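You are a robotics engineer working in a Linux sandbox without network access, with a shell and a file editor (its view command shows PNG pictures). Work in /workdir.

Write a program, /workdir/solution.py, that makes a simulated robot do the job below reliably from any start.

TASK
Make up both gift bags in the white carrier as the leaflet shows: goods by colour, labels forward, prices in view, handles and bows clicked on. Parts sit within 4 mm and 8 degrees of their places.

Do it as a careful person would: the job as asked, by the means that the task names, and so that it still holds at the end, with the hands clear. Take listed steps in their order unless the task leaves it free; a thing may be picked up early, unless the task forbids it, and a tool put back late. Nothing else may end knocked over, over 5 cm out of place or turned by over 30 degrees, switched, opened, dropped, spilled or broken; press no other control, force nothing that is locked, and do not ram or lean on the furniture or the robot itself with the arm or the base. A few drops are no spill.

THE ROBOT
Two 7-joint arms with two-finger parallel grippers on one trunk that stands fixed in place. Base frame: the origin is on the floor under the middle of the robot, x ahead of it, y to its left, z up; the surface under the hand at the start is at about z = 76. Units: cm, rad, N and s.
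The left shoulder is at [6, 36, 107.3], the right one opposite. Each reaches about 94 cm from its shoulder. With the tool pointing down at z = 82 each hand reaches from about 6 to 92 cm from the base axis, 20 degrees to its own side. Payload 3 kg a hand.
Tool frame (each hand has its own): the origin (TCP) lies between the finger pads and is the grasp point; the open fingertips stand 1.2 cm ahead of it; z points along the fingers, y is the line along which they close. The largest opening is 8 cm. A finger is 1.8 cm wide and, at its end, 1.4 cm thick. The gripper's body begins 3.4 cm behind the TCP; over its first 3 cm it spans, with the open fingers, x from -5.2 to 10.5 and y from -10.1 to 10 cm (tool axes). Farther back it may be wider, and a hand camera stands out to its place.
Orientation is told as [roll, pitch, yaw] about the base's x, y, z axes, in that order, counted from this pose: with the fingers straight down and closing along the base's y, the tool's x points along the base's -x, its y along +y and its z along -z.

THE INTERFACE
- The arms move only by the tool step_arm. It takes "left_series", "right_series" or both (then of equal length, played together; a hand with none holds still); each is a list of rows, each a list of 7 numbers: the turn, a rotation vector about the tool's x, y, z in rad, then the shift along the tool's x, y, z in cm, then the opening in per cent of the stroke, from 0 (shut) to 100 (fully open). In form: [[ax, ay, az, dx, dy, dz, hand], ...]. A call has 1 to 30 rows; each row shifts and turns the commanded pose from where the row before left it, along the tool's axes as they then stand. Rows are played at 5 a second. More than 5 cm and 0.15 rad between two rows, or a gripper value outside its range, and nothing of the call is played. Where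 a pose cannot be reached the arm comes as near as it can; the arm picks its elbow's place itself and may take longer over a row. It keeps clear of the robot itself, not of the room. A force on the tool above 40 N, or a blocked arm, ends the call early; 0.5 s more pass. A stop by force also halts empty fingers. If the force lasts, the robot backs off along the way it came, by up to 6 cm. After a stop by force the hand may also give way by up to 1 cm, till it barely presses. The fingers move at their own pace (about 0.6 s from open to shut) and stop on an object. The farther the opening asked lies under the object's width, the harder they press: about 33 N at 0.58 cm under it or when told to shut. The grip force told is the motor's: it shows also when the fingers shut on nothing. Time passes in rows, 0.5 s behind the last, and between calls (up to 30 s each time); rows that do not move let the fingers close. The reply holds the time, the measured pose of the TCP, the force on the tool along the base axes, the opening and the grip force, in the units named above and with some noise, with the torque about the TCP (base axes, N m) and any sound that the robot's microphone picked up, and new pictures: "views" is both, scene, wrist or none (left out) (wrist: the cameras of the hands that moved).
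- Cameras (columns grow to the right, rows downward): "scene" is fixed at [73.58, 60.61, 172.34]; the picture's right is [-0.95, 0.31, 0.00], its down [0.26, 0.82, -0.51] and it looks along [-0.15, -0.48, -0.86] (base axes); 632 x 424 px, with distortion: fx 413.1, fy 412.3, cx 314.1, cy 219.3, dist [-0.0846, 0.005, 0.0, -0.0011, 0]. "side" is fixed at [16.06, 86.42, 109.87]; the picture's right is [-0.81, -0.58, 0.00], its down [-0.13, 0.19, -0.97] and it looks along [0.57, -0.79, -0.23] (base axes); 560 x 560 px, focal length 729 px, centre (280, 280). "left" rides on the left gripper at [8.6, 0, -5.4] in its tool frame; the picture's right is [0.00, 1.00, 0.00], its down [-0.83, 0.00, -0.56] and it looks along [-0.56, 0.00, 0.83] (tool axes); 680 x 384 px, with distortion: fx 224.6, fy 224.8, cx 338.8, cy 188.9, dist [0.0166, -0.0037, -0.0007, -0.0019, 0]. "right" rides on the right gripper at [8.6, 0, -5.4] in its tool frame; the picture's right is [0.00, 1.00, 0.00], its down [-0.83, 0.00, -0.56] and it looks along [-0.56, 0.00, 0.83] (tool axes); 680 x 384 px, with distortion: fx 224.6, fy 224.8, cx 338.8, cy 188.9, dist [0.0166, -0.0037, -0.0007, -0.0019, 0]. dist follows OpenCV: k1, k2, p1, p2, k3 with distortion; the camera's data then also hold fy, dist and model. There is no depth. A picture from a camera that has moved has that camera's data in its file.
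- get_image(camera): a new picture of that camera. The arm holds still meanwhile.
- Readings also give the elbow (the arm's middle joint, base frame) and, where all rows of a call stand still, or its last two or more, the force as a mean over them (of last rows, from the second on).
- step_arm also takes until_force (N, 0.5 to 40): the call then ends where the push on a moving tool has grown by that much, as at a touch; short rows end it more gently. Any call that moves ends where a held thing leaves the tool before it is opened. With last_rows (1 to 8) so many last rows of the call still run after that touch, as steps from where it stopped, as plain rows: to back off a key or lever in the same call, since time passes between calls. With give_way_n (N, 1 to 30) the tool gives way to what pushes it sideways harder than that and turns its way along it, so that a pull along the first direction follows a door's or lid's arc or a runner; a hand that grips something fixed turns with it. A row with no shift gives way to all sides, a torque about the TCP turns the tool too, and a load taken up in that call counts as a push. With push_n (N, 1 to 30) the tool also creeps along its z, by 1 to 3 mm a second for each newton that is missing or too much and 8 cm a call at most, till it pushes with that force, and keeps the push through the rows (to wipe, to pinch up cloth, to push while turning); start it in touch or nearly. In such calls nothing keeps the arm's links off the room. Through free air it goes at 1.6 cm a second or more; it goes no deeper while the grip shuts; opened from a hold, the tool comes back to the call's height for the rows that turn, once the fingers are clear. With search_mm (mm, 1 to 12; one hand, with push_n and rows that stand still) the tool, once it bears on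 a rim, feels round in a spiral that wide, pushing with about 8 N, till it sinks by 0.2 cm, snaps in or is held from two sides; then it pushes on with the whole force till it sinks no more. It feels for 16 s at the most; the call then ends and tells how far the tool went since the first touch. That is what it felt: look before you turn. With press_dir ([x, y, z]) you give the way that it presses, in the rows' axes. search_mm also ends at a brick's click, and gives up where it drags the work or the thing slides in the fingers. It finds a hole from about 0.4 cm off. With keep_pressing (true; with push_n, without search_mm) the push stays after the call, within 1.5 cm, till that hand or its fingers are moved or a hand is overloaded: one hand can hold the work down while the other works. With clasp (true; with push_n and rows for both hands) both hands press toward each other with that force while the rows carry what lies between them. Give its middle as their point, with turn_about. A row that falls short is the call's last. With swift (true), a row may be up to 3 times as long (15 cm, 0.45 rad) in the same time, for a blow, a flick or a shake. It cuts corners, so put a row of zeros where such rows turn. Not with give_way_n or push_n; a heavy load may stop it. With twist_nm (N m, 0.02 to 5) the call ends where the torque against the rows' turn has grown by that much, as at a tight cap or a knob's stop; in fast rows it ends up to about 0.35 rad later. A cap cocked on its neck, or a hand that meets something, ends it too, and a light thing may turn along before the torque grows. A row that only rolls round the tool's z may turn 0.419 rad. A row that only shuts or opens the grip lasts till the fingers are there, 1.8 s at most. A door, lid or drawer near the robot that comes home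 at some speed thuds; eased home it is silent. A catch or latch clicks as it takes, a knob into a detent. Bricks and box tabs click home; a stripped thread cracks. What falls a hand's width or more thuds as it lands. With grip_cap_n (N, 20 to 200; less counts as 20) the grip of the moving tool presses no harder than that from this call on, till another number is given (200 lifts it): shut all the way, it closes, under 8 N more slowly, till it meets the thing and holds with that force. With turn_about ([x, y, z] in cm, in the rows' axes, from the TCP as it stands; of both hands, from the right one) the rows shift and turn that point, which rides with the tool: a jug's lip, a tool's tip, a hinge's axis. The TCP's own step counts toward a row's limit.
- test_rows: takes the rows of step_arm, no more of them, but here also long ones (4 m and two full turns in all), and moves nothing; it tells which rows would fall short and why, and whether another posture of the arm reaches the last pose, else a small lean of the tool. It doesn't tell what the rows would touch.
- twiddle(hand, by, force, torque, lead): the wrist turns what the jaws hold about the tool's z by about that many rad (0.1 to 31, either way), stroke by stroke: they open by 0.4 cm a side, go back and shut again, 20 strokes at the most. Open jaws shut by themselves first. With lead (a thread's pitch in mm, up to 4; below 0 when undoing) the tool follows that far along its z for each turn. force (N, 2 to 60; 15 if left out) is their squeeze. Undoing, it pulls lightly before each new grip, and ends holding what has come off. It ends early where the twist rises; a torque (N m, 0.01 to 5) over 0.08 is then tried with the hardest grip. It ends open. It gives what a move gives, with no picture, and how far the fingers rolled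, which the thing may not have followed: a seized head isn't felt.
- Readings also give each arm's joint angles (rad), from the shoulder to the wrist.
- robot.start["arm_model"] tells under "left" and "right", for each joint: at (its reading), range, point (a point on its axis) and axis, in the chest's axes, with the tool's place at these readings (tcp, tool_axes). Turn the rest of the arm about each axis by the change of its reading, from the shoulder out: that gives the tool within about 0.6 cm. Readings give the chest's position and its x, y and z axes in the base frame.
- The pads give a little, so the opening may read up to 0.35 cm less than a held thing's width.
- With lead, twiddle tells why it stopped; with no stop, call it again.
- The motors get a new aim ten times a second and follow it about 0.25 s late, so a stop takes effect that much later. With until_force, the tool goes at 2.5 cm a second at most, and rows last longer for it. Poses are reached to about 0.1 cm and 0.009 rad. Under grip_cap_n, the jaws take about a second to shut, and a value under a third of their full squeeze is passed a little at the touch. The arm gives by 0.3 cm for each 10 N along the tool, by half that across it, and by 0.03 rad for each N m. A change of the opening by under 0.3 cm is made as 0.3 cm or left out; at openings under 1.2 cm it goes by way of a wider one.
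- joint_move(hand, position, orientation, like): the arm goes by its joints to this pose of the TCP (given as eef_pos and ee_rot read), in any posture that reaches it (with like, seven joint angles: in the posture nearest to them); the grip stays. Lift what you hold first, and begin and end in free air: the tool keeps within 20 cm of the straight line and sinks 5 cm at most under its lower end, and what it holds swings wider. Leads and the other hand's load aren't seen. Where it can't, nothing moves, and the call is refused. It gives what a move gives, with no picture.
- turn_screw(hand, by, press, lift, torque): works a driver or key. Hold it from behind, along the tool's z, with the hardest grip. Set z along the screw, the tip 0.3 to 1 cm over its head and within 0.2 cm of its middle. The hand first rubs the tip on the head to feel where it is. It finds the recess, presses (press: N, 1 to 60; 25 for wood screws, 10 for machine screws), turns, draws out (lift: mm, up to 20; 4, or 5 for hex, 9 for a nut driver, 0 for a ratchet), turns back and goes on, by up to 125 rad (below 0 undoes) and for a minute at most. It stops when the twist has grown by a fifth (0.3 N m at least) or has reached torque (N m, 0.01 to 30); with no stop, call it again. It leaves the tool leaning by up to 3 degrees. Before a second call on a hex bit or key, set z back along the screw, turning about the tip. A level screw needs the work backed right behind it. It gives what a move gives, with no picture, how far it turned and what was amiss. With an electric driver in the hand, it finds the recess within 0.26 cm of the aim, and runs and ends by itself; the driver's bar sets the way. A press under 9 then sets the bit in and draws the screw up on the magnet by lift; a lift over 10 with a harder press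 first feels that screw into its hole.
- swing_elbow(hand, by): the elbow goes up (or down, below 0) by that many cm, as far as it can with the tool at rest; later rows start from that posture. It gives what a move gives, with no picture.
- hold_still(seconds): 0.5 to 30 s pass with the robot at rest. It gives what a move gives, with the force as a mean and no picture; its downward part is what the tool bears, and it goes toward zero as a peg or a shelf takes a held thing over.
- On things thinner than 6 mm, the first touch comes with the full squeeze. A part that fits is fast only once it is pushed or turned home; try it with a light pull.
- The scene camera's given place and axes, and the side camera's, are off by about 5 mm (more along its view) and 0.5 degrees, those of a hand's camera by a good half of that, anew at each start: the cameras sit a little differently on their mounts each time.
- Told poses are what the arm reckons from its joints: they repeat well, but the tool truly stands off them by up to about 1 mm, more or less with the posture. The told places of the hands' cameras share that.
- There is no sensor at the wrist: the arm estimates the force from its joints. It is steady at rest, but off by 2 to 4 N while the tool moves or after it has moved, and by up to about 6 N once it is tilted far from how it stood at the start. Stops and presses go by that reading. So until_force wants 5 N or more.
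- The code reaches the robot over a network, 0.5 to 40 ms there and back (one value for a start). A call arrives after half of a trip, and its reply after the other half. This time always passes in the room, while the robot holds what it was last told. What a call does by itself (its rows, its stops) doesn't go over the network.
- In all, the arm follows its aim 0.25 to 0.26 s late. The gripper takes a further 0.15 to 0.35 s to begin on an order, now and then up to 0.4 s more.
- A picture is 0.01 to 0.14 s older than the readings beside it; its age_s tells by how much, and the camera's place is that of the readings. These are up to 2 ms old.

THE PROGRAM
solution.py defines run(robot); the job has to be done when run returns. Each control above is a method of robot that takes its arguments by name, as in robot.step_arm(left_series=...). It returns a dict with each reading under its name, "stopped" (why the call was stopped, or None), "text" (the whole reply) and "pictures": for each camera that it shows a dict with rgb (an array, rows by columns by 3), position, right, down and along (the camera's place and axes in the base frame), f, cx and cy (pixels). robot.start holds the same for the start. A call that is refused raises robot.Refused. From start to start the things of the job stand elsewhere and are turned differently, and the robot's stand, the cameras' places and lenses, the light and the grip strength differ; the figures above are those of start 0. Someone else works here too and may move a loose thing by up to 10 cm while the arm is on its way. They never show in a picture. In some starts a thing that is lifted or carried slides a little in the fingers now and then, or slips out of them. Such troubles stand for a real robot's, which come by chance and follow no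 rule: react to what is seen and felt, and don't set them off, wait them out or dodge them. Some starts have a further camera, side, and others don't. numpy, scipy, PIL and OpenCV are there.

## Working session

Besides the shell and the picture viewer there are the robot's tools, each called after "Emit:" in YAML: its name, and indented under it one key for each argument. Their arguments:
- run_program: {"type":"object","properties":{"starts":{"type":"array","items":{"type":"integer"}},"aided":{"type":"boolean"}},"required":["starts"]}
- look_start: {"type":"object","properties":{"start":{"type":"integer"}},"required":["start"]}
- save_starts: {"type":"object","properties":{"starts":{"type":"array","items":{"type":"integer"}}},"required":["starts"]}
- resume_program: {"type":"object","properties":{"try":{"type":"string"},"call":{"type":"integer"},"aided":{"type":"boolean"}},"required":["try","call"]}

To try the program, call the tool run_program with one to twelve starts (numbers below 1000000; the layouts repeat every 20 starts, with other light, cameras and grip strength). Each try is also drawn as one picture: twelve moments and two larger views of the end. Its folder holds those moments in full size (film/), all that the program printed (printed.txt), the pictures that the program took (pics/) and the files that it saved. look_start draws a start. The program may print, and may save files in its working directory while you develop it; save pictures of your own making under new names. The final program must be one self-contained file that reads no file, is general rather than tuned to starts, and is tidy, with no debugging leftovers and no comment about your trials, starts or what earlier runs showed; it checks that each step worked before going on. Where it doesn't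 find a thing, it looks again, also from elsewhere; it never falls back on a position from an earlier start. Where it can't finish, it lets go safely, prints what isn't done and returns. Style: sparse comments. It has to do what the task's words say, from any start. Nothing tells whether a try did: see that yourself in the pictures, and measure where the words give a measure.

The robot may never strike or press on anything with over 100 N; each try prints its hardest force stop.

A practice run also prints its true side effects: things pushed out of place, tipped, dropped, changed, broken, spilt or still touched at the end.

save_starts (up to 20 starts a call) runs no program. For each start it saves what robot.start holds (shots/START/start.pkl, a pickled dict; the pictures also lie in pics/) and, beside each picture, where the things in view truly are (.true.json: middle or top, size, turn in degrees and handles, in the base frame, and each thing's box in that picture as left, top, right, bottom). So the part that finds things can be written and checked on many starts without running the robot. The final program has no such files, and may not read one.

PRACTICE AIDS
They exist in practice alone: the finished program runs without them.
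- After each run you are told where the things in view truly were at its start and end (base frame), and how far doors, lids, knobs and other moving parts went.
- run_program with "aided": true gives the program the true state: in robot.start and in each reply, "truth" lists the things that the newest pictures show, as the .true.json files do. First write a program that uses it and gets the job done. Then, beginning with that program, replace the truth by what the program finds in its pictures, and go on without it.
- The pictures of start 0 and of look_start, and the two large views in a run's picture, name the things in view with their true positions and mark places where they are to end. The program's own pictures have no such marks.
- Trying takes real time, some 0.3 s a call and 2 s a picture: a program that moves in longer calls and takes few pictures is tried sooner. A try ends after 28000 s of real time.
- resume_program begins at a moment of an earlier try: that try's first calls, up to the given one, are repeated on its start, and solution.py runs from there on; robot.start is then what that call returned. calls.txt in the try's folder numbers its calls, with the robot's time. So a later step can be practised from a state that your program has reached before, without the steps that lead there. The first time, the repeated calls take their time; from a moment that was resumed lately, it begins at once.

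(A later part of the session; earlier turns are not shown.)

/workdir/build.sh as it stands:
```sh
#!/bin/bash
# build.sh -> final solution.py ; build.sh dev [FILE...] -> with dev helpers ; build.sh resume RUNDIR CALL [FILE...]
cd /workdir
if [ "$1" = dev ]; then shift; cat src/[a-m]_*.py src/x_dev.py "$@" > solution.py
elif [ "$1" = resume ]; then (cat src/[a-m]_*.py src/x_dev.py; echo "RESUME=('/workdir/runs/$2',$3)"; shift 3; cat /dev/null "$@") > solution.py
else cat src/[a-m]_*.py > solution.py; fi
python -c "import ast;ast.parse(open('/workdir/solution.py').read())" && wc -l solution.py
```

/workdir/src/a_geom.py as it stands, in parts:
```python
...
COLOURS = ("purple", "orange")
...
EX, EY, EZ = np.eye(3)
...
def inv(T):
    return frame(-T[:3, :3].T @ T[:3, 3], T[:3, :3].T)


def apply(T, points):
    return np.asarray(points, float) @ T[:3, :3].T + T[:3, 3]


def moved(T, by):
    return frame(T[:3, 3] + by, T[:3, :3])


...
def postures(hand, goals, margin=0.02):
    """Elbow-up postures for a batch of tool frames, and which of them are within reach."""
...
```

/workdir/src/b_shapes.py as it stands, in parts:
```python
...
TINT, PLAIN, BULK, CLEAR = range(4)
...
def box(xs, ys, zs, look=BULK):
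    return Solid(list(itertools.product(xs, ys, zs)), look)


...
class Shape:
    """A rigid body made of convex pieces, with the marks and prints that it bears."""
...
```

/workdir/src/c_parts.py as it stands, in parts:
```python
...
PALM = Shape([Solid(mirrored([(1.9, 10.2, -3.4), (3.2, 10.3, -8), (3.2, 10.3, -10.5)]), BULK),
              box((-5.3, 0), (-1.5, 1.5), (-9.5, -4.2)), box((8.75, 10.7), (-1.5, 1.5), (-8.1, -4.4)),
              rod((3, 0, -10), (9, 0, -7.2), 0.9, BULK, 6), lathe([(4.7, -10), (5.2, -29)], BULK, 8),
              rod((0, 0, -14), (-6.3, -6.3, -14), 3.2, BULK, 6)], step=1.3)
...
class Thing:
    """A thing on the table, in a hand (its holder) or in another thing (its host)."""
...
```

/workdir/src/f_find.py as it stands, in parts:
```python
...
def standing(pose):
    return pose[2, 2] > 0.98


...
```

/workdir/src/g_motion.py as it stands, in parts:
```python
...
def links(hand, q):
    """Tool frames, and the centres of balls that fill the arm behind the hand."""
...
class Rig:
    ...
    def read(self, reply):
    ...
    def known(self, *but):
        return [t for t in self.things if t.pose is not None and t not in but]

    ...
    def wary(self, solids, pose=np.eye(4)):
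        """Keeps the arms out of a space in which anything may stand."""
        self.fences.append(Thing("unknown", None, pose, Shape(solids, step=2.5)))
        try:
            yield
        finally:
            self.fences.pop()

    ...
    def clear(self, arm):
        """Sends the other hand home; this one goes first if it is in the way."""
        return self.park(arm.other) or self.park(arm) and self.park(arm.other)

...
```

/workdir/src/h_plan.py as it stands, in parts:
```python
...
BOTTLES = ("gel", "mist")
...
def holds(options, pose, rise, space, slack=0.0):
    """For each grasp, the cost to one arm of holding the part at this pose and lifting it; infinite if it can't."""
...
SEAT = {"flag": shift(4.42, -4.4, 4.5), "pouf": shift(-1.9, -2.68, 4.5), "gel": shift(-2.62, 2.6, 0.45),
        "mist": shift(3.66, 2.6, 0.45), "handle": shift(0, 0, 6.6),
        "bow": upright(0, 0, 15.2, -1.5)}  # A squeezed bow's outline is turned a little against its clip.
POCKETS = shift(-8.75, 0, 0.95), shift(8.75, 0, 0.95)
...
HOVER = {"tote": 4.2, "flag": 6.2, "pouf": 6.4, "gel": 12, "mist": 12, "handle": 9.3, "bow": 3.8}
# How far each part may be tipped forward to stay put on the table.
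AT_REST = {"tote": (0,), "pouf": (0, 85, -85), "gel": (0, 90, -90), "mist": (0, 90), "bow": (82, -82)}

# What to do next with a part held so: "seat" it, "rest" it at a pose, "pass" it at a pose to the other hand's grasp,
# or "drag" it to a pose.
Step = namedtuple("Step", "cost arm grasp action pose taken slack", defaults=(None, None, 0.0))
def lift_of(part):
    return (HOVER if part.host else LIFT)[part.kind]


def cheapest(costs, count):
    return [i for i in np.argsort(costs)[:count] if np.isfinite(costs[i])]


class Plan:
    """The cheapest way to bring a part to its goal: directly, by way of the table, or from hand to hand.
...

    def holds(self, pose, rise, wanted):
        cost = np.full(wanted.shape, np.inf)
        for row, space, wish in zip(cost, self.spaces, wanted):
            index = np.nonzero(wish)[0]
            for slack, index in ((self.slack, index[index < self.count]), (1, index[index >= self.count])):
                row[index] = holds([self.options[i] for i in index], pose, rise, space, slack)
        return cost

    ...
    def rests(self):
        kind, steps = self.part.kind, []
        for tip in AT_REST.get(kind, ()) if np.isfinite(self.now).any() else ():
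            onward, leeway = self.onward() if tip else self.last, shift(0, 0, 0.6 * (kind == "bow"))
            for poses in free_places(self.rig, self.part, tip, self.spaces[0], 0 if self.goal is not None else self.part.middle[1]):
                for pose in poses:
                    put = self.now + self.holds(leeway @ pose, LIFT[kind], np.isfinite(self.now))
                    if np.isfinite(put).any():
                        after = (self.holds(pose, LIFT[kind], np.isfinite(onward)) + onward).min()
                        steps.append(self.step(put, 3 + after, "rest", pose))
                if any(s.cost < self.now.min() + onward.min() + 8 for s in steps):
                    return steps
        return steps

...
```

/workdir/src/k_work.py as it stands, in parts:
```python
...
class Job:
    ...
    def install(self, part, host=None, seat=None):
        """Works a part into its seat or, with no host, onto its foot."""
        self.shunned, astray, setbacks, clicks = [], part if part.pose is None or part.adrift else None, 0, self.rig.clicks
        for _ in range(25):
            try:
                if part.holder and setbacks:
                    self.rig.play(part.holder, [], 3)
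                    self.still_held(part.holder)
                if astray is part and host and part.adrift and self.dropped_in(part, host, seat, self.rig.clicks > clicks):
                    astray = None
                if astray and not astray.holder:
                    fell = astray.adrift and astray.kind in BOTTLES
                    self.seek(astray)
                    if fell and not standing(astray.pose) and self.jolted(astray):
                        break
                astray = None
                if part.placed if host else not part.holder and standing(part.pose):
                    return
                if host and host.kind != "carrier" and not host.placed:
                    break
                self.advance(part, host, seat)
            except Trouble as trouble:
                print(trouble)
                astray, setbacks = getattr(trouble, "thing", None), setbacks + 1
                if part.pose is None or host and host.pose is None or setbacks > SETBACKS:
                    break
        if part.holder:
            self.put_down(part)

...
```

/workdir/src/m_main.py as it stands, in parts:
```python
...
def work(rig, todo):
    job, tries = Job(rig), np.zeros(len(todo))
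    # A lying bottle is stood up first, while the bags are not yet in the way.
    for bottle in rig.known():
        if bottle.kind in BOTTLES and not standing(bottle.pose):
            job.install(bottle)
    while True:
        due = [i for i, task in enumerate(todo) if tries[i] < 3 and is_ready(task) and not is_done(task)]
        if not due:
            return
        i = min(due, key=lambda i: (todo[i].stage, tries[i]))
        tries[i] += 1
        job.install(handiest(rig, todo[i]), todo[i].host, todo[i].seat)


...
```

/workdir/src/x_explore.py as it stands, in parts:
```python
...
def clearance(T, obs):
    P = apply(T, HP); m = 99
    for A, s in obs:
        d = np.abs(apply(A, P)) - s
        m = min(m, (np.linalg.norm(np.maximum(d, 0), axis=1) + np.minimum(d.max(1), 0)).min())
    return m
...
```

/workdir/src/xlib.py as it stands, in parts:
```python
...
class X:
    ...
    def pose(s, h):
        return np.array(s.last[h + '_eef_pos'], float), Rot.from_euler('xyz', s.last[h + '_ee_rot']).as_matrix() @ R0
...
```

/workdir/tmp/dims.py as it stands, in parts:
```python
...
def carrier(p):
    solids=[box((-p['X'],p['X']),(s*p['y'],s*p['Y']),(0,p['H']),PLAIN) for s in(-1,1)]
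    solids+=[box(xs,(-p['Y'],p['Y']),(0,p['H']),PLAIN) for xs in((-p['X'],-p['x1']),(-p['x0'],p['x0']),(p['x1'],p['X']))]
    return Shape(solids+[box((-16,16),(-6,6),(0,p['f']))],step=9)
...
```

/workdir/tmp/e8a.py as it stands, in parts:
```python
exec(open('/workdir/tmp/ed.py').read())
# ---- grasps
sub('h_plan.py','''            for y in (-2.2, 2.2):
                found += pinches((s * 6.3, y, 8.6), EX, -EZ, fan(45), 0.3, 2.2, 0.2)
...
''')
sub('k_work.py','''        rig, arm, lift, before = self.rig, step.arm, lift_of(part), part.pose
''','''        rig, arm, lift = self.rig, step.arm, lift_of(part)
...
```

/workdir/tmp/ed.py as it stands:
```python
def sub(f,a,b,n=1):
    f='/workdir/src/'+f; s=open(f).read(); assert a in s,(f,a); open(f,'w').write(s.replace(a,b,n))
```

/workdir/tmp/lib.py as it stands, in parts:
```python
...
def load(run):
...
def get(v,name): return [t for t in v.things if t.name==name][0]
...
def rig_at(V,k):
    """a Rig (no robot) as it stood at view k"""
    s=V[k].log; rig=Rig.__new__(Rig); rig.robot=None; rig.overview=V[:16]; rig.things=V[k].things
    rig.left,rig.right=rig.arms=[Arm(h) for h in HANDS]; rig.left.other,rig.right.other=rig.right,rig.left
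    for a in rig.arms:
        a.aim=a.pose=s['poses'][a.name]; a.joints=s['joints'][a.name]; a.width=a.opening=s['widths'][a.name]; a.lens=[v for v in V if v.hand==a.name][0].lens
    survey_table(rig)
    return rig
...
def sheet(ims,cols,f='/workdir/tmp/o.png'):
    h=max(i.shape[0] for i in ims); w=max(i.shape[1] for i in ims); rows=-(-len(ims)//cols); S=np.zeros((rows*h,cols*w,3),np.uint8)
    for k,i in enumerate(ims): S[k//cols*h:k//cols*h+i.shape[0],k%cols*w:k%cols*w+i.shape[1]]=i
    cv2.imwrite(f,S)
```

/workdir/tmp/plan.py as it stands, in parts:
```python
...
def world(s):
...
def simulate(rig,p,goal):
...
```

```bash
cd /workdir && cat tmp/plan.py; ls tmp/*.pkl; cat tmp/map.py | head -30
```

```text
exec(open('tmp/lib.py').read())
RUN={int(r.split('start')[1])%20:r for r in glob.glob('runs/00[789]*')}
def world(s):
    rig=Rig(type('R',(),{'start':pickle.load(open(f'shots/{s}/start.pkl','rb'))})); rig.overview=load(RUN[s])[:16]
    D=[Thing(*t[:3]) for t in pickle.load(open(f'tmp/det{s}.pkl','rb'))]; T=[Thing(*t) for t in pickle.load(open(f'tmp/true{s}.pkl','rb'))]
    rig.things=T+[t for t in D if t.kind in('leaflet','tray','board')]; survey_table(rig)
    for t in T:
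        if t.kind=='flag': t.pose=upright(*t.pose[:3,3],heading(t.pose[:3,0]))
        if t.kind=='bow' or t.kind=='mist' and not standing(t.pose):
            t.pose=[d for d in D if d.name==t.name][0].pose
            if t.kind=='mist': t.pose=t.pose@turn(EZ,heading(t.pose[2,:2])-90)
    for f,c in zip(sorted([t for t in T if t.kind=='flag'],key=lambda t:t.pose[0,3]),('orange','purple')): f.name=c+' flag'
    return rig,{t.name:t for t in rig.things}
def simulate(rig,p,goal):
    txt=''
    for _ in range(8):
        st=plan(rig,p,goal)
        if st is None: txt+='!!NONE'; break
        if st.action=='drag': txt+='drag%s '%(st.pose-p.pose)[:2,3].round(); p.pose=st.pose; continue
        if not p.holder: txt+='%s(%.1f w%.1f%s)'%(st.arm.name[0].upper(),st.cost,st.grasp.width,'~'*(st.grasp.use==SHIFTS)); a,g=st.arm,st.grasp
        elif st.action=='seat': break
        elif st.action=='rest':
            p.holder.load=None; p.holder=None; p.pose=st.pose; txt+='_%d,%d%s_'%(*p.middle[:2],'' if standing(p.pose) else 'ly')
            if goal is None and standing(p.pose): break
            continue
        else: p.holder.load=None; a,g=p.holder.other,st.taken; p.pose=st.pose; txt+='>'+a.name[0].upper()+'%.0f'%np.degrees(np.arccos(-g.frame[2,2]))
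        p.holder=a; a.load=p; a.grasp=g; a.grip=inv(g.frame)
    if p.holder: p.holder.load=None; p.holder=None
    return txt
if __name__=='__main__':
  for s in map(int,sys.argv[2:]):
    rig,by=world(s); out=[]; t0=time.time()
    for p in rig.things:
        if p.kind=='mist' and not standing(p.pose) and (sys.argv[1]=='all' or 'mist' in sys.argv[1]): out.append('early '+simulate(rig,p,None))
    for k in ('tote','flag','pouf','gel','mist','handle','bow'):
        for c in (('orange','purple') if k in('tote','flag','pouf') else COLOURS):
            p=by[c+' '+k]; goal=by['carrier'].pose@POCKETS[COLOURS.index(c)] if k=='tote' else by[c+(' handle' if k=='bow' else ' tote')].pose@SEAT[k]
            if sys.argv[1]=='all' or k in sys.argv[1]: out.append(c[0]+'.'+k[:2]+' '+simulate(rig,p,goal))
            p.pose=goal
    print(s,'%.0fs e%d'%(time.time()-t0,rig.brink),' '.join(o for o in out),flush=True)
tmp/bf0.pkl
tmp/bf1.pkl
tmp/bow.pkl
tmp/bowcases.pkl
tmp/bowpre0.pkl
tmp/bowpre1.pkl
tmp/det0.pkl
tmp/det1.pkl
tmp/det10.pkl
tmp/det11.pkl
tmp/det12.pkl
tmp/det13.pkl
tmp/det14.pkl
tmp/det15.pkl
tmp/det16.pkl
tmp/det17.pkl
tmp/det18.pkl
tmp/det19.pkl
tmp/det2.pkl
tmp/det3.pkl
tmp/det4.pkl
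tmp/det5.pkl
tmp/det6.pkl
tmp/det7.pkl
tmp/det8.pkl
tmp/det9.pkl
tmp/h219.pkl
tmp/hdrop0.pkl
tmp/hdrop1.pkl
tmp/hdrop10.pkl
tmp/hdrop11.pkl
tmp/hdrop12.pkl
tmp/hdrop13.pkl
tmp/hdrop14.pkl
tmp/hdrop15.pkl
tmp/hdrop16.pkl
tmp/hdrop17.pkl
tmp/hdrop18.pkl
tmp/hdrop19.pkl
tmp/hdrop2.pkl
tmp/hdrop3.pkl
tmp/hdrop4.pkl
tmp/hdrop5.pkl
tmp/hdrop6.pkl
tmp/hdrop7.pkl
tmp/hdrop8.pkl
tmp/hdrop9.pkl
tmp/rawprints.pkl
tmp/true0.pkl
tmp/true1.pkl
tmp/true10.pkl
tmp/true11.pkl
tmp/true12.pkl
tmp/true13.pkl
tmp/true14.pkl
tmp/true15.pkl
tmp/true16.pkl
tmp/true17.pkl
tmp/true18.pkl
tmp/true19.pkl
tmp/true2.pkl
tmp/true3.pkl
tmp/true4.pkl
tmp/true5.pkl
tmp/true6.pkl
tmp/true7.pkl
tmp/true8.pkl
tmp/true9.pkl
tmp/w192.pkl
import sys; A=sys.argv[1:]; __name__='x'
exec(open('tmp/plan.py').read())
def tmap(rig,text,S=8,x0=48,x1=100,y0=-48,y1=14):
    im=np.full(((x1-x0)*S,(y1-y0)*S,3),255,np.uint8); px=lambda P:np.c_[(y1-P[:,1])*S,(x1-P[:,0])*S].astype(np.int32)
    for t in rig.fences+sorted(rig.known(),key=lambda t:(t.kind=='bow',t.middle[2])):
        col={'purple':(200,80,150),'orange':(0,140,255),None:(150,150,150) if t.kind!='clutter' else (225,225,225)}[t.colour]
        for s in t.shape.solids:
            h=cv2.convexHull(px(apply(t.pose,s.corners)))
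            if t.kind in('bow','clutter','mist'): cv2.fillConvexPoly(im,h,col)
            else: cv2.polylines(im,[h],True,col,1)
    cv2.circle(im,tuple(px(SHOULDER['right'][None])[0]),int(80.5*S),(0,0,255),1)
    cv2.putText(im,text,(5,20),0,.7,(0,0,0),2); return im
if __name__=='x':
  ims=[]
  for s in map(int,A):
    rig,by=world(s)
    for k in ('tote','flag','pouf','gel','mist'):
        for c in COLOURS:
            p=by[c+' '+k]
            if standing(p.pose): p.pose=by['carrier'].pose@POCKETS[COLOURS.index(c)] if k=='tote' else by[c+' tote'].pose@SEAT[k]
    ims.append(cv2.resize(tmap(rig,str(s)),None,fx=.6,fy=.6,interpolation=cv2.INTER_AREA))
  sheet(ims,5)
```

```bash
cd /workdir && cat > tmp/tight.py <<'EOF'
import sys; A=sys.argv[1:]; __name__='x'
exec(open('tmp/plan.py').read())
_P=Plan.best; LAST=[0]
def best(self): LAST[0]=self.slack; return _P(self)
Plan.best=best
def tight(rig,p,arm,g,pose,rise,up):
    out={}
    for f in np.linspace(0,1,5):
        T=moved(pose,(0,0,f*rise))@g.frame; q=postures(arm.name,[T],.02)[0]
        for t in rig.known(p):
            P=apply(t.pose,t.shape.skin); d=np.linalg.norm(links(arm.name,q)[1][0][:,None]-P,axis=2).min()-6.5
            for n,c,lim in (('palm',PALM.clearance(T,P),.45),('ball',d,.45),('load',p.shape.clearance(T@inv(g.frame),P) if up and f and t.kind not in('tray','board') else 9,.1)):
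                if c<lim: out[n+'-'+t.name]=min(c,out.get(n+'-'+t.name,9))
    return ' '.join('%s %.1f'%x for x in out.items())
_plan=plan; NOTES=[]
def plan(rig,p,goal,*a):
    st=_plan(rig,p,goal,*a)
    if st:
        r=tight(rig,p,st.arm,st.grasp,*((p.pose,lift_of(p),1) if not p.holder else (goal,HOVER[p.kind],0) if st.action=='seat' else (st.pose,1,0)))
        if r or LAST[0]: NOTES.append('%s %s s%.1f %s'%(p.name,st.action if p.holder else 'fetch',LAST[0],r))
    return st
for s in map(int,A):
    rig,by=world(s); NOTES.clear(); out=[]
    for p in rig.things:
        if p.kind=='mist' and not standing(p.pose): simulate(rig,p,None)
    for k in ('tote','flag','pouf','gel','mist','handle','bow'):
        for c in (('orange','purple') if k in('tote','flag','pouf') else COLOURS):
            p=by[c+' '+k]; goal=by['carrier'].pose@POCKETS[COLOURS.index(c)] if k=='tote' else by[c+(' handle' if k=='bow' else ' tote')].pose@SEAT[k]
            at=apply(inv(by['carrier'].pose),p.middle); r=simulate(rig,p,goal); p.pose=goal
            if k=='bow': out.append('(%.0f,%.0f) '%tuple(at[:2])+r)
    print(s,' | '.join(out),'\n    ','; '.join(NOTES),flush=True)
EOF
(OMP_NUM_THREADS=1 python tmp/tight.py 5 0 1 2 3 4 6 7 8 9 > tmp/t0.txt 2>&1 & OMP_NUM_THREADS=1 python tmp/tight.py 10 11 12 13 14 15 16 17 18 19 > tmp/t1.txt 2>&1; wait); cat tmp/t0.txt tmp/t1.txt
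```

```text
5 (21,-15) R(7.4 w1.8)>L60 | (18,-1) R(15.6 w6.5~)_56,0ly_L(5.4 w1.8)>R0 
     orange bow fetch s1.0 palm-board 0.2 load-orange tote -0.7 load-orange handle -0.7
0 (15,-16) R(8.7 w1.8)>L60 | (25,-4) R(0.9 w3.8) 
     
1 (20,-17) R(12.0 w6.8~)_60,0ly_R(5.7 w1.8)>L0 | (23,-7) R(12.0 w6.7~)_60,0ly_L(5.2 w1.8)>R0 
     
2 (21,-15) R(5.0 w1.8)>L15 | (22,-6) R(7.9 w1.8)>L45 
     
3 (26,-13) R(5.4 w1.8)>L15 | (25,-3) R(8.2 w3.8)>L112>R15 
     
4 (24,-12) R(5.4 w1.8)>L0 | (24,2) R(12.3 w6.7~)_60,-4ly_L(5.3 w1.8)>R0 
     
6 (17,-13) R(14.4 w1.8)_60,2ly_R(5.2 w1.8)>L0 | (24,-4) R(0.9 w3.8) 
     
7 (16,-16) R(11.6 w7.0~)_78,-31ly_R(5.7 w1.8)>L15 | (28,-10) R(8.1 w1.8)>L60 
     orange mist fetch s0.0 load-orange bow -0.0
8 (21,-15) R(4.9 w1.8)>L15 | (21,-2) R(6.5 w1.8)>L45 
     
9 (25,-17) R(11.5 w7.0~)_60,0ly_R(5.7 w1.8)>L0 | (24,-4) R(0.9 w3.8) 
     
10 (24,-12) R(3.0 w3.8) | (23,-7) R(13.6 w6.3~)_64,-8ly_L(5.5 w1.8)>R15 
     
11 (17,-14) R(5.6 w1.8)>L0 | (26,-11) L(5.3 w1.8)>R0 
     purple mist fetch s0.6 ball-purple handle 0.1
12 (25,-9) L(1.4 w3.8) | (28,1) R(6.3 w1.8)>L45 
     
13 (26,-14) L(8.1 w1.8)>R60 | (26,-1) R(0.6 w3.8) 
     
14 (25,-17) R(7.2 w1.8)>L60 | (25,-4) R(0.9 w3.8) 
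     purple flag fetch s1.0 palm-orange pouf 0.2
15 (23,-15) L(4.9 w1.8)>R15 | (29,-1) R(11.4 w6.9~)_62,-46ly_R(5.2 w1.8)>L0 
     purple mist fetch s0.0 load-orange bow -0.1
16 (23,-16) R(6.2 w1.8)>L45 | (20,-3) R(10.6 w1.8)>L60>R45 
     orange flag fetch s1.0 palm-purple tote 0.2; purple flag fetch s1.0 palm-orange pouf 0.2
17 (20,-13) R(5.9 w1.8)>L15 | (24,-4) R(1.0 w3.8) 
     
18 (23,-15) R(8.6 w1.8)>L60 | (25,-2) R(0.9 w3.8) 
     
19 (19,-11) L(11.7 w6.7~)_56,0ly_R(5.3 w1.8)>L0 | (24,-4) R(0.9 w3.8) 
     purple mist fetch s0.0 load-leaflet 0.1
```

```bash
cd /workdir && cat > tmp/early.py <<'EOF'
import sys; B=sys.argv[1:]; sys.argv=sys.argv[:1]
exec(open('tmp/tight.py').read())
for s in map(int,B):
    rig,by=world(s); C=by['carrier']
    for c in COLOURS:
        p=by[c+' bow']; d=(np.abs(apply(inv(C.pose)@p.pose,p.shape.skin)[:,:2])-C.shape.high[:2]).max(1).min()
        if d<2.5:
            NOTES.clear(); T=p.pose
            with rig.wary([box((-13,13),(-5.4,5.4),(0,24))],C.pose):
                st=plan(rig,p,None)
                if st: 
                    p.holder=a=st.arm; a.load=p; a.grasp=st.grasp; a.grip=inv(st.grasp.frame); s2=plan(rig,p,None); a.load=p.holder=None
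            print(s,c,'%.1f'%d,st and (st.arm.name,round(st.cost,1),st.grasp.width,p6(s2.pose)),NOTES); p.pose=s2.pose if st else T
            NOTES.clear()
            for k in ('tote','flag','pouf','gel','mist','handle','bow'):
                for c2 in COLOURS:
                    q=by[c2+' '+k]; goal=C.pose@POCKETS[COLOURS.index(c2)] if k=='tote' else by[c2+(' handle' if k=='bow' else ' tote')].pose@SEAT[k]
                    if k=='bow': print('    ',simulate(rig,q,goal),NOTES)
                    q.pose=goal
            break
EOF
python tmp/early.py 5 16 8 2 6 19 1 10 4
```

```text
5 orange -1.4 None []
     R(7.4 w1.8)>L60 []
     R(15.6 w6.5~)_56,0ly_L(5.4 w1.8)>R0 ['orange bow fetch s1.0 palm-board 0.2 load-orange tote -0.7 load-orange handle -0.7']
16 orange 0.3 ('right', np.float64(15.1), np.float64(6.469278823797444), array([ 62.55, -24.  ,  77.06,  82.  ,   0.  ,  90.  ])) ['orange bow fetch s0.6 ']
     R(6.2 w1.8)>L45 []
     L(5.3 w1.8)>R0 []
8 orange 1.0 None []
     R(4.9 w1.8)>L15 []
     R(6.5 w1.8)>L45 []
2 orange 1.3 ('left', np.float64(16.8), np.float64(6.646784458928359), array([64.27, -3.01, 77.06, 82.  , -0.  , 30.  ])) ['orange bow fetch s0.6 ', 'orange bow rest s0.0 palm-purple bow 0.4']
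     R(5.4 w1.8)>L15 []
     L(6.5 w1.8)>R30 []
19 purple 1.2 ('left', np.float64(14.4), np.float64(6.71163568942235), array([ 54.27,  -2.99,  77.06,  82.  ,   0.  , 150.  ])) []
     R(5.6 w1.8)>L0 []
     R(0.9 w3.8) []
```

```bash
cd /workdir && cat > tmp/e5.py <<'EOF'
import sys; sys.argv=sys.argv[:1]
exec(open('tmp/tight.py').read())
V=load('runs/045_start225')
sheet([upr(V[k]) for k in (10,11,115,117)],2)
rig=rig_at(V,16); p=get(V[16],'orange bow'); print(p6(p.pose)); p.pose=get(V[119],'orange bow').pose; print(p6(p.pose))
for sl in (0,.6,1):
    P=Plan(rig,p,None,(),sl); print(sl,np.isfinite(P.now).sum(1),P.now.min(1))
st=plan(rig,p,None); print(st and (st.arm.name,st.cost,st.grasp.width,p6(p.pose@st.grasp.frame),p6(st.pose)),NOTES)
EOF
python tmp/e5.py
```

```text
[ 67.11 -27.08  77.31  59.69  -1.67 176.01]
[ 67.02 -27.53  77.28  62.23  -0.43 173.17]
0 [4 0] [3.28  inf]
0.6 [4 0] [3.23  inf]
1 [4 4] [3.2  2.54]
('left', np.float64(17.109772997541505), np.float64(6.175344297329582), array([  65.48,  -23.14,   79.85, -172.26,  -13.48,  -43.66]), array([ 56.  , -19.45,  77.06,  82.  ,   0.  , 180.  ])) []
```

View /workdir/tmp/o.png

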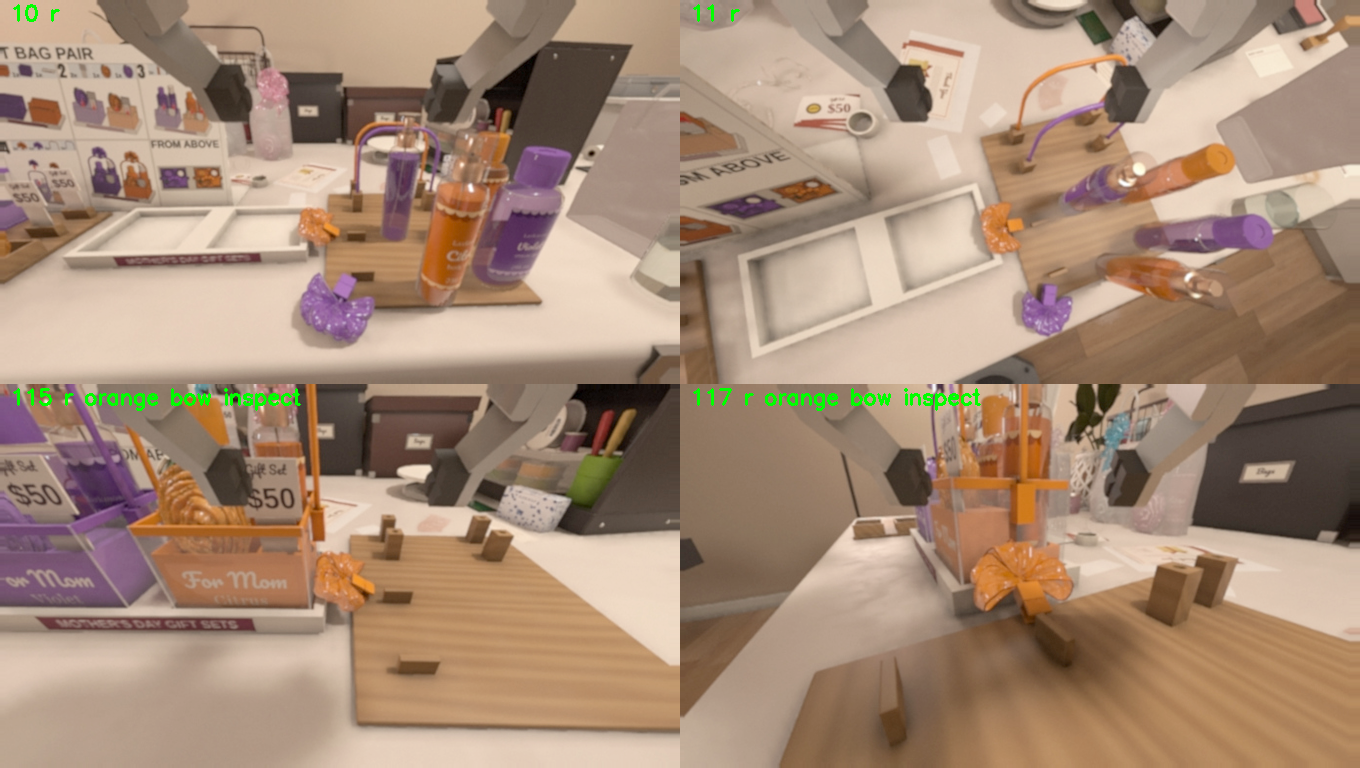

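```bash
cd /workdir && python tmp/c225.py | sed -n 3,7p | cut -c95-400; python - <<'EOF'
A=[l.split() for l in open('runs/041_start225/calls.txt')]; B=[l.split() for l in open('runs/045_start225/calls.txt')]
f=lambda L,a,b:' '.join('%.1f%s'%(float(l[1])-float(p[1]),'') if l[3]=='step_arm' else l[3][0].upper() for p,l in zip(L[a-1:b],L[a:b]))
print(len(A)); 
for a in range(440,len(A),30): print(a,f(A,a,a+30))
print(f(B,431,470))
EOF
```

```text
palm-flag 1.9 palm-orange tote 0.6 palm-orange mist 1.6 ball2-orange mist 2.1 palm-orange handle 1.1 ball2-orange handle 0.0 palm-board 0.6 fing-board 0.3
alm-flag 2.0 load-flag 1.5 palm-orange tote 0.6 load-orange tote -0.4 palm-orange mist 1.7 load-orange mist 1.4 palm-orange handle 1.1 ball2-orange handle 1.5 load-orange handle -0.1 fing-board 1.3 load-board 1.8
 palm-flag 2.1 load-flag 1.5 palm-orange tote 1.3 load-orange tote -0.3 load-orange mist 1.8 palm-orange handle 1.7 load-orange handle 0.2 fing-board 1.9 load-board 1.8
 load-flag 1.9 load-orange tote 0.7 load-orange handle 1.2
 load-orange tote 1.6 load-orange handle 2.1
544
440 1.3 1.3 1.6 1.1 0.9 1.2 1.5 1.1 0.9 1.1 1.9 1.1 0.9 0.9 2.0 1.6 1.3 1.7 G G 3.9 4.0 G 5.0 G 7.1 3.1 G 4.6 G
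470 4.2 G 11.6 G 1.2 1.9 1.9 1.4 1.5 7.4 1.7 1.2 1.5 2.4 1.3 1.9 5.4 4.6 G 6.8 G 7.2 3.8 G 6.9 1.7 G 5.4 G 10.8
500 G 1.2 1.9 1.9 1.3 1.6 6.0 G 4.4 G 4.6 G 4.3 G G 1.2 1.9 1.8 1.8 1.3 2.0 5.8 5.2 G 4.4 G 6.7 4.8 G 6.8
530 4.7 G 2.7 0.9 1.3 1.5 1.9 1.7 1.3 1.8 G G 3.9 3.6
4.0 6.4 G 5.0 G 7.3 3.1 G 4.7 G 4.3 G 11.7 G 1.1 2.2 1.7 1.3 1.6 7.5 1.7 0.9 1.5 2.5 1.3 1.9 2.7 G 6.8 1.3 G 6.0 G 5.7 G 7.0 2.9 G 12.2
```

```bash
cd /workdir && cat > tmp/e.py <<'EOF'
exec(open('tmp/ed.py').read())
sub('h_plan.py','''    def holds(self, pose, rise, wanted):
        cost = np.full(wanted.shape, np.inf)
        for row, space, wish in zip(cost, self.spaces, wanted):
''','''    def holds(self, pose, rise, wanted, spaces=None):
        cost = np.full(wanted.shape, np.inf)
        for row, space, wish in zip(cost, spaces or self.spaces, wanted):
''')
sub('h_plan.py','''        kind, steps = self.part.kind, []
        for tip in''','''        kind, steps = self.part.kind, []
        bags = [Thing("bags", None, t.pose, BAGS) for t in self.rig.known() if t.kind == "carrier" and not t.guests]
        later = kind == "bow" and bags and [self.rig.space(arm, self.part, alone=True, also=bags) for arm in self.rig.arms]
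        for tip in''')
sub('h_plan.py','''np.isfinite(onward)) + onward).min()''','''np.isfinite(onward), later) + onward).min()''')
sub('h_plan.py','''"bow": (82, -82)}
''','''"bow": (82, -82)}
# The room that the bags will take up in the carrier.
BAGS = Shape([box((-16.5, 16.5), (-5.4, 5.4), (0, 18), BULK)], step=1.2)
''')
sub('h_plan.py','''def cheapest(costs, count):''','''def awkward(rig, part):
    """Whether a part would be hard to get at once the bags stand: a lying bottle, or a bow that leans on the carrier."""
    if part.kind != "bow":
        return part.kind in BOTTLES and not standing(part.pose)
    skin = apply(part.pose, part.shape.skin) + 5 * EZ
    return any(BAGS.clearance(t.pose, skin) < -0.3 for t in rig.known() if t.kind == "carrier")


def cheapest(costs, count):''')
sub('k_work.py','''        """Works a part into its seat or, with no host, onto its foot."""''','''        """Works a part into its seat or, with no host, to where it is handy."""''')
sub('k_work.py','''else not part.holder and standing(part.pose):''','''else not (part.holder or awkward(self.rig, part)):''')
sub('m_main.py','''    # A lying bottle is stood up first, while the bags are not yet in the way.
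    for bottle in rig.known():
        if bottle.kind in BOTTLES and not standing(bottle.pose):
            job.install(bottle)
''','''    for part in rig.known():
        if part.pose is not None and awkward(rig, part):
            job.install(part)
''')
EOF
python tmp/e.py; grep -n "def clearance" -A14 src/b_shapes.py; grep -n "def gap" -A8 src/b_shapes.py; cat > tmp/early.py <<'EOF'
import sys; B=sys.argv[1:]; sys.argv=sys.argv[:1]
exec(open('tmp/tight.py').read())
for s in map(int,B):
    if s==225: V=load('runs/045_start225'); rig=rig_at(V,16); by={t.name:t for t in rig.things}; by['orange bow'].pose=get(V[119],'orange bow').pose; by['orange flag'],by['purple flag']=[t for t in rig.things if t.kind=='flag']
    else: rig,by=world(s)
    C=by['carrier']
    for p in rig.known():
        if p.kind=='bow' and awkward(rig,p):
            NOTES.clear(); T=p.pose; t0=time.time()
            st=plan(rig,p,None)
            if st: p.holder=a=st.arm; a.load=p; a.grasp=st.grasp; a.grip=inv(st.grasp.frame); s2=plan(rig,p,None); a.load=p.holder=None
            print(s,p.name,st and (st.arm.name,round(st.cost,1),st.grasp.width,p6(st.grasp.frame),p6(s2.pose)),NOTES,time.time()-t0); p.pose=s2.pose if st else T
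            NOTES.clear()
            for k in ('tote','flag','pouf','gel','mist','handle','bow'):
                for c2 in COLOURS:
                    q=by[c2+' '+k]; goal=C.pose@POCKETS[COLOURS.index(c2)] if k=='tote' else by[c2+(' handle' if k=='bow' else ' tote')].pose@SEAT[k]
                    if k=='bow': print('    ',simulate(rig,q,goal),NOTES)
                    q.pose=goal
            break
EOF
python tmp/early.py 5 225 16 8 2
```

```text
94:    def clearance(self, T, points, limit=3.0):
95-        """The least gap, up to the limit, between points and this body at frame T."""
96-        local = (points - T[:3, 3]) @ T[:3, :3]
97-        local = local[((local > self.low - limit) & (local < self.high + limit)).all(1)]
98-        return min(limit, self.gap(local).min()) if len(local) else limit
99-
100-    def hides(self, T, eye, points, grow):
101-        """Which points this body at frame T screens from the eye."""
102-        eye, points = (eye - T[:3, 3]) @ T[:3, :3], (points - T[:3, 3]) @ T[:3, :3]
103-        rays = points - eye
104-        nearest = np.clip(rays @ (self.middle - eye) / (rays ** 2).sum(1), 0, 1)[:, None] * rays + eye
105-        hidden = np.linalg.norm(nearest - self.middle, axis=1) < self.radius + grow
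106-        if hidden.any():
107-            planes, firsts = self.opaque
108-            a = planes[:, :3] @ eye + planes[:, 3] - grow
89:    def gap(self, points, pieces=None):
90-        """How far points lie outside (never overstated); below zero inside."""
91-        planes, firsts = pieces or (self.planes, self.firsts)
92-        return np.maximum.reduceat(points @ planes[:, :3].T + planes[:, 3], firsts, 1).min(1)
93-
94-    def clearance(self, T, points, limit=3.0):
95-        """The least gap, up to the limit, between points and this body at frame T."""
96-        local = (points - T[:3, 3]) @ T[:3, :3]
97-        local = local[((local > self.low - limit) & (local < self.high + limit)).all(1)]
5 orange bow ('right', np.float64(16.6), np.float64(6.4669551567131975), array([   2.09,    0.17,    4.86, -109.96,   30.6 ,  144.49]), array([ 53.01, -14.27,  77.06,  82.  ,   0.  ,  60.  ])) ['orange bow fetch s0.6 palm-purple bow 0.4'] 6.215638637542725
     R(7.4 w1.8)>L60 []
     L(5.2 w1.8)>R0 []
225 orange bow ('left', np.float64(17.6), np.float64(6.175344297329582), array([   2.08,    0.31,    4.88, -121.31,   23.85,  148.13]), array([53.01, -4.27, 77.06, 82.  ,  0.  , 60.  ])) [] 15.23953366279602
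     R(7.6 w1.8)>L60 []
     L(5.2 w1.8)>R0 []
```

```bash
cd /workdir
./build.sh dev
```

```text
2576 solution.py
```

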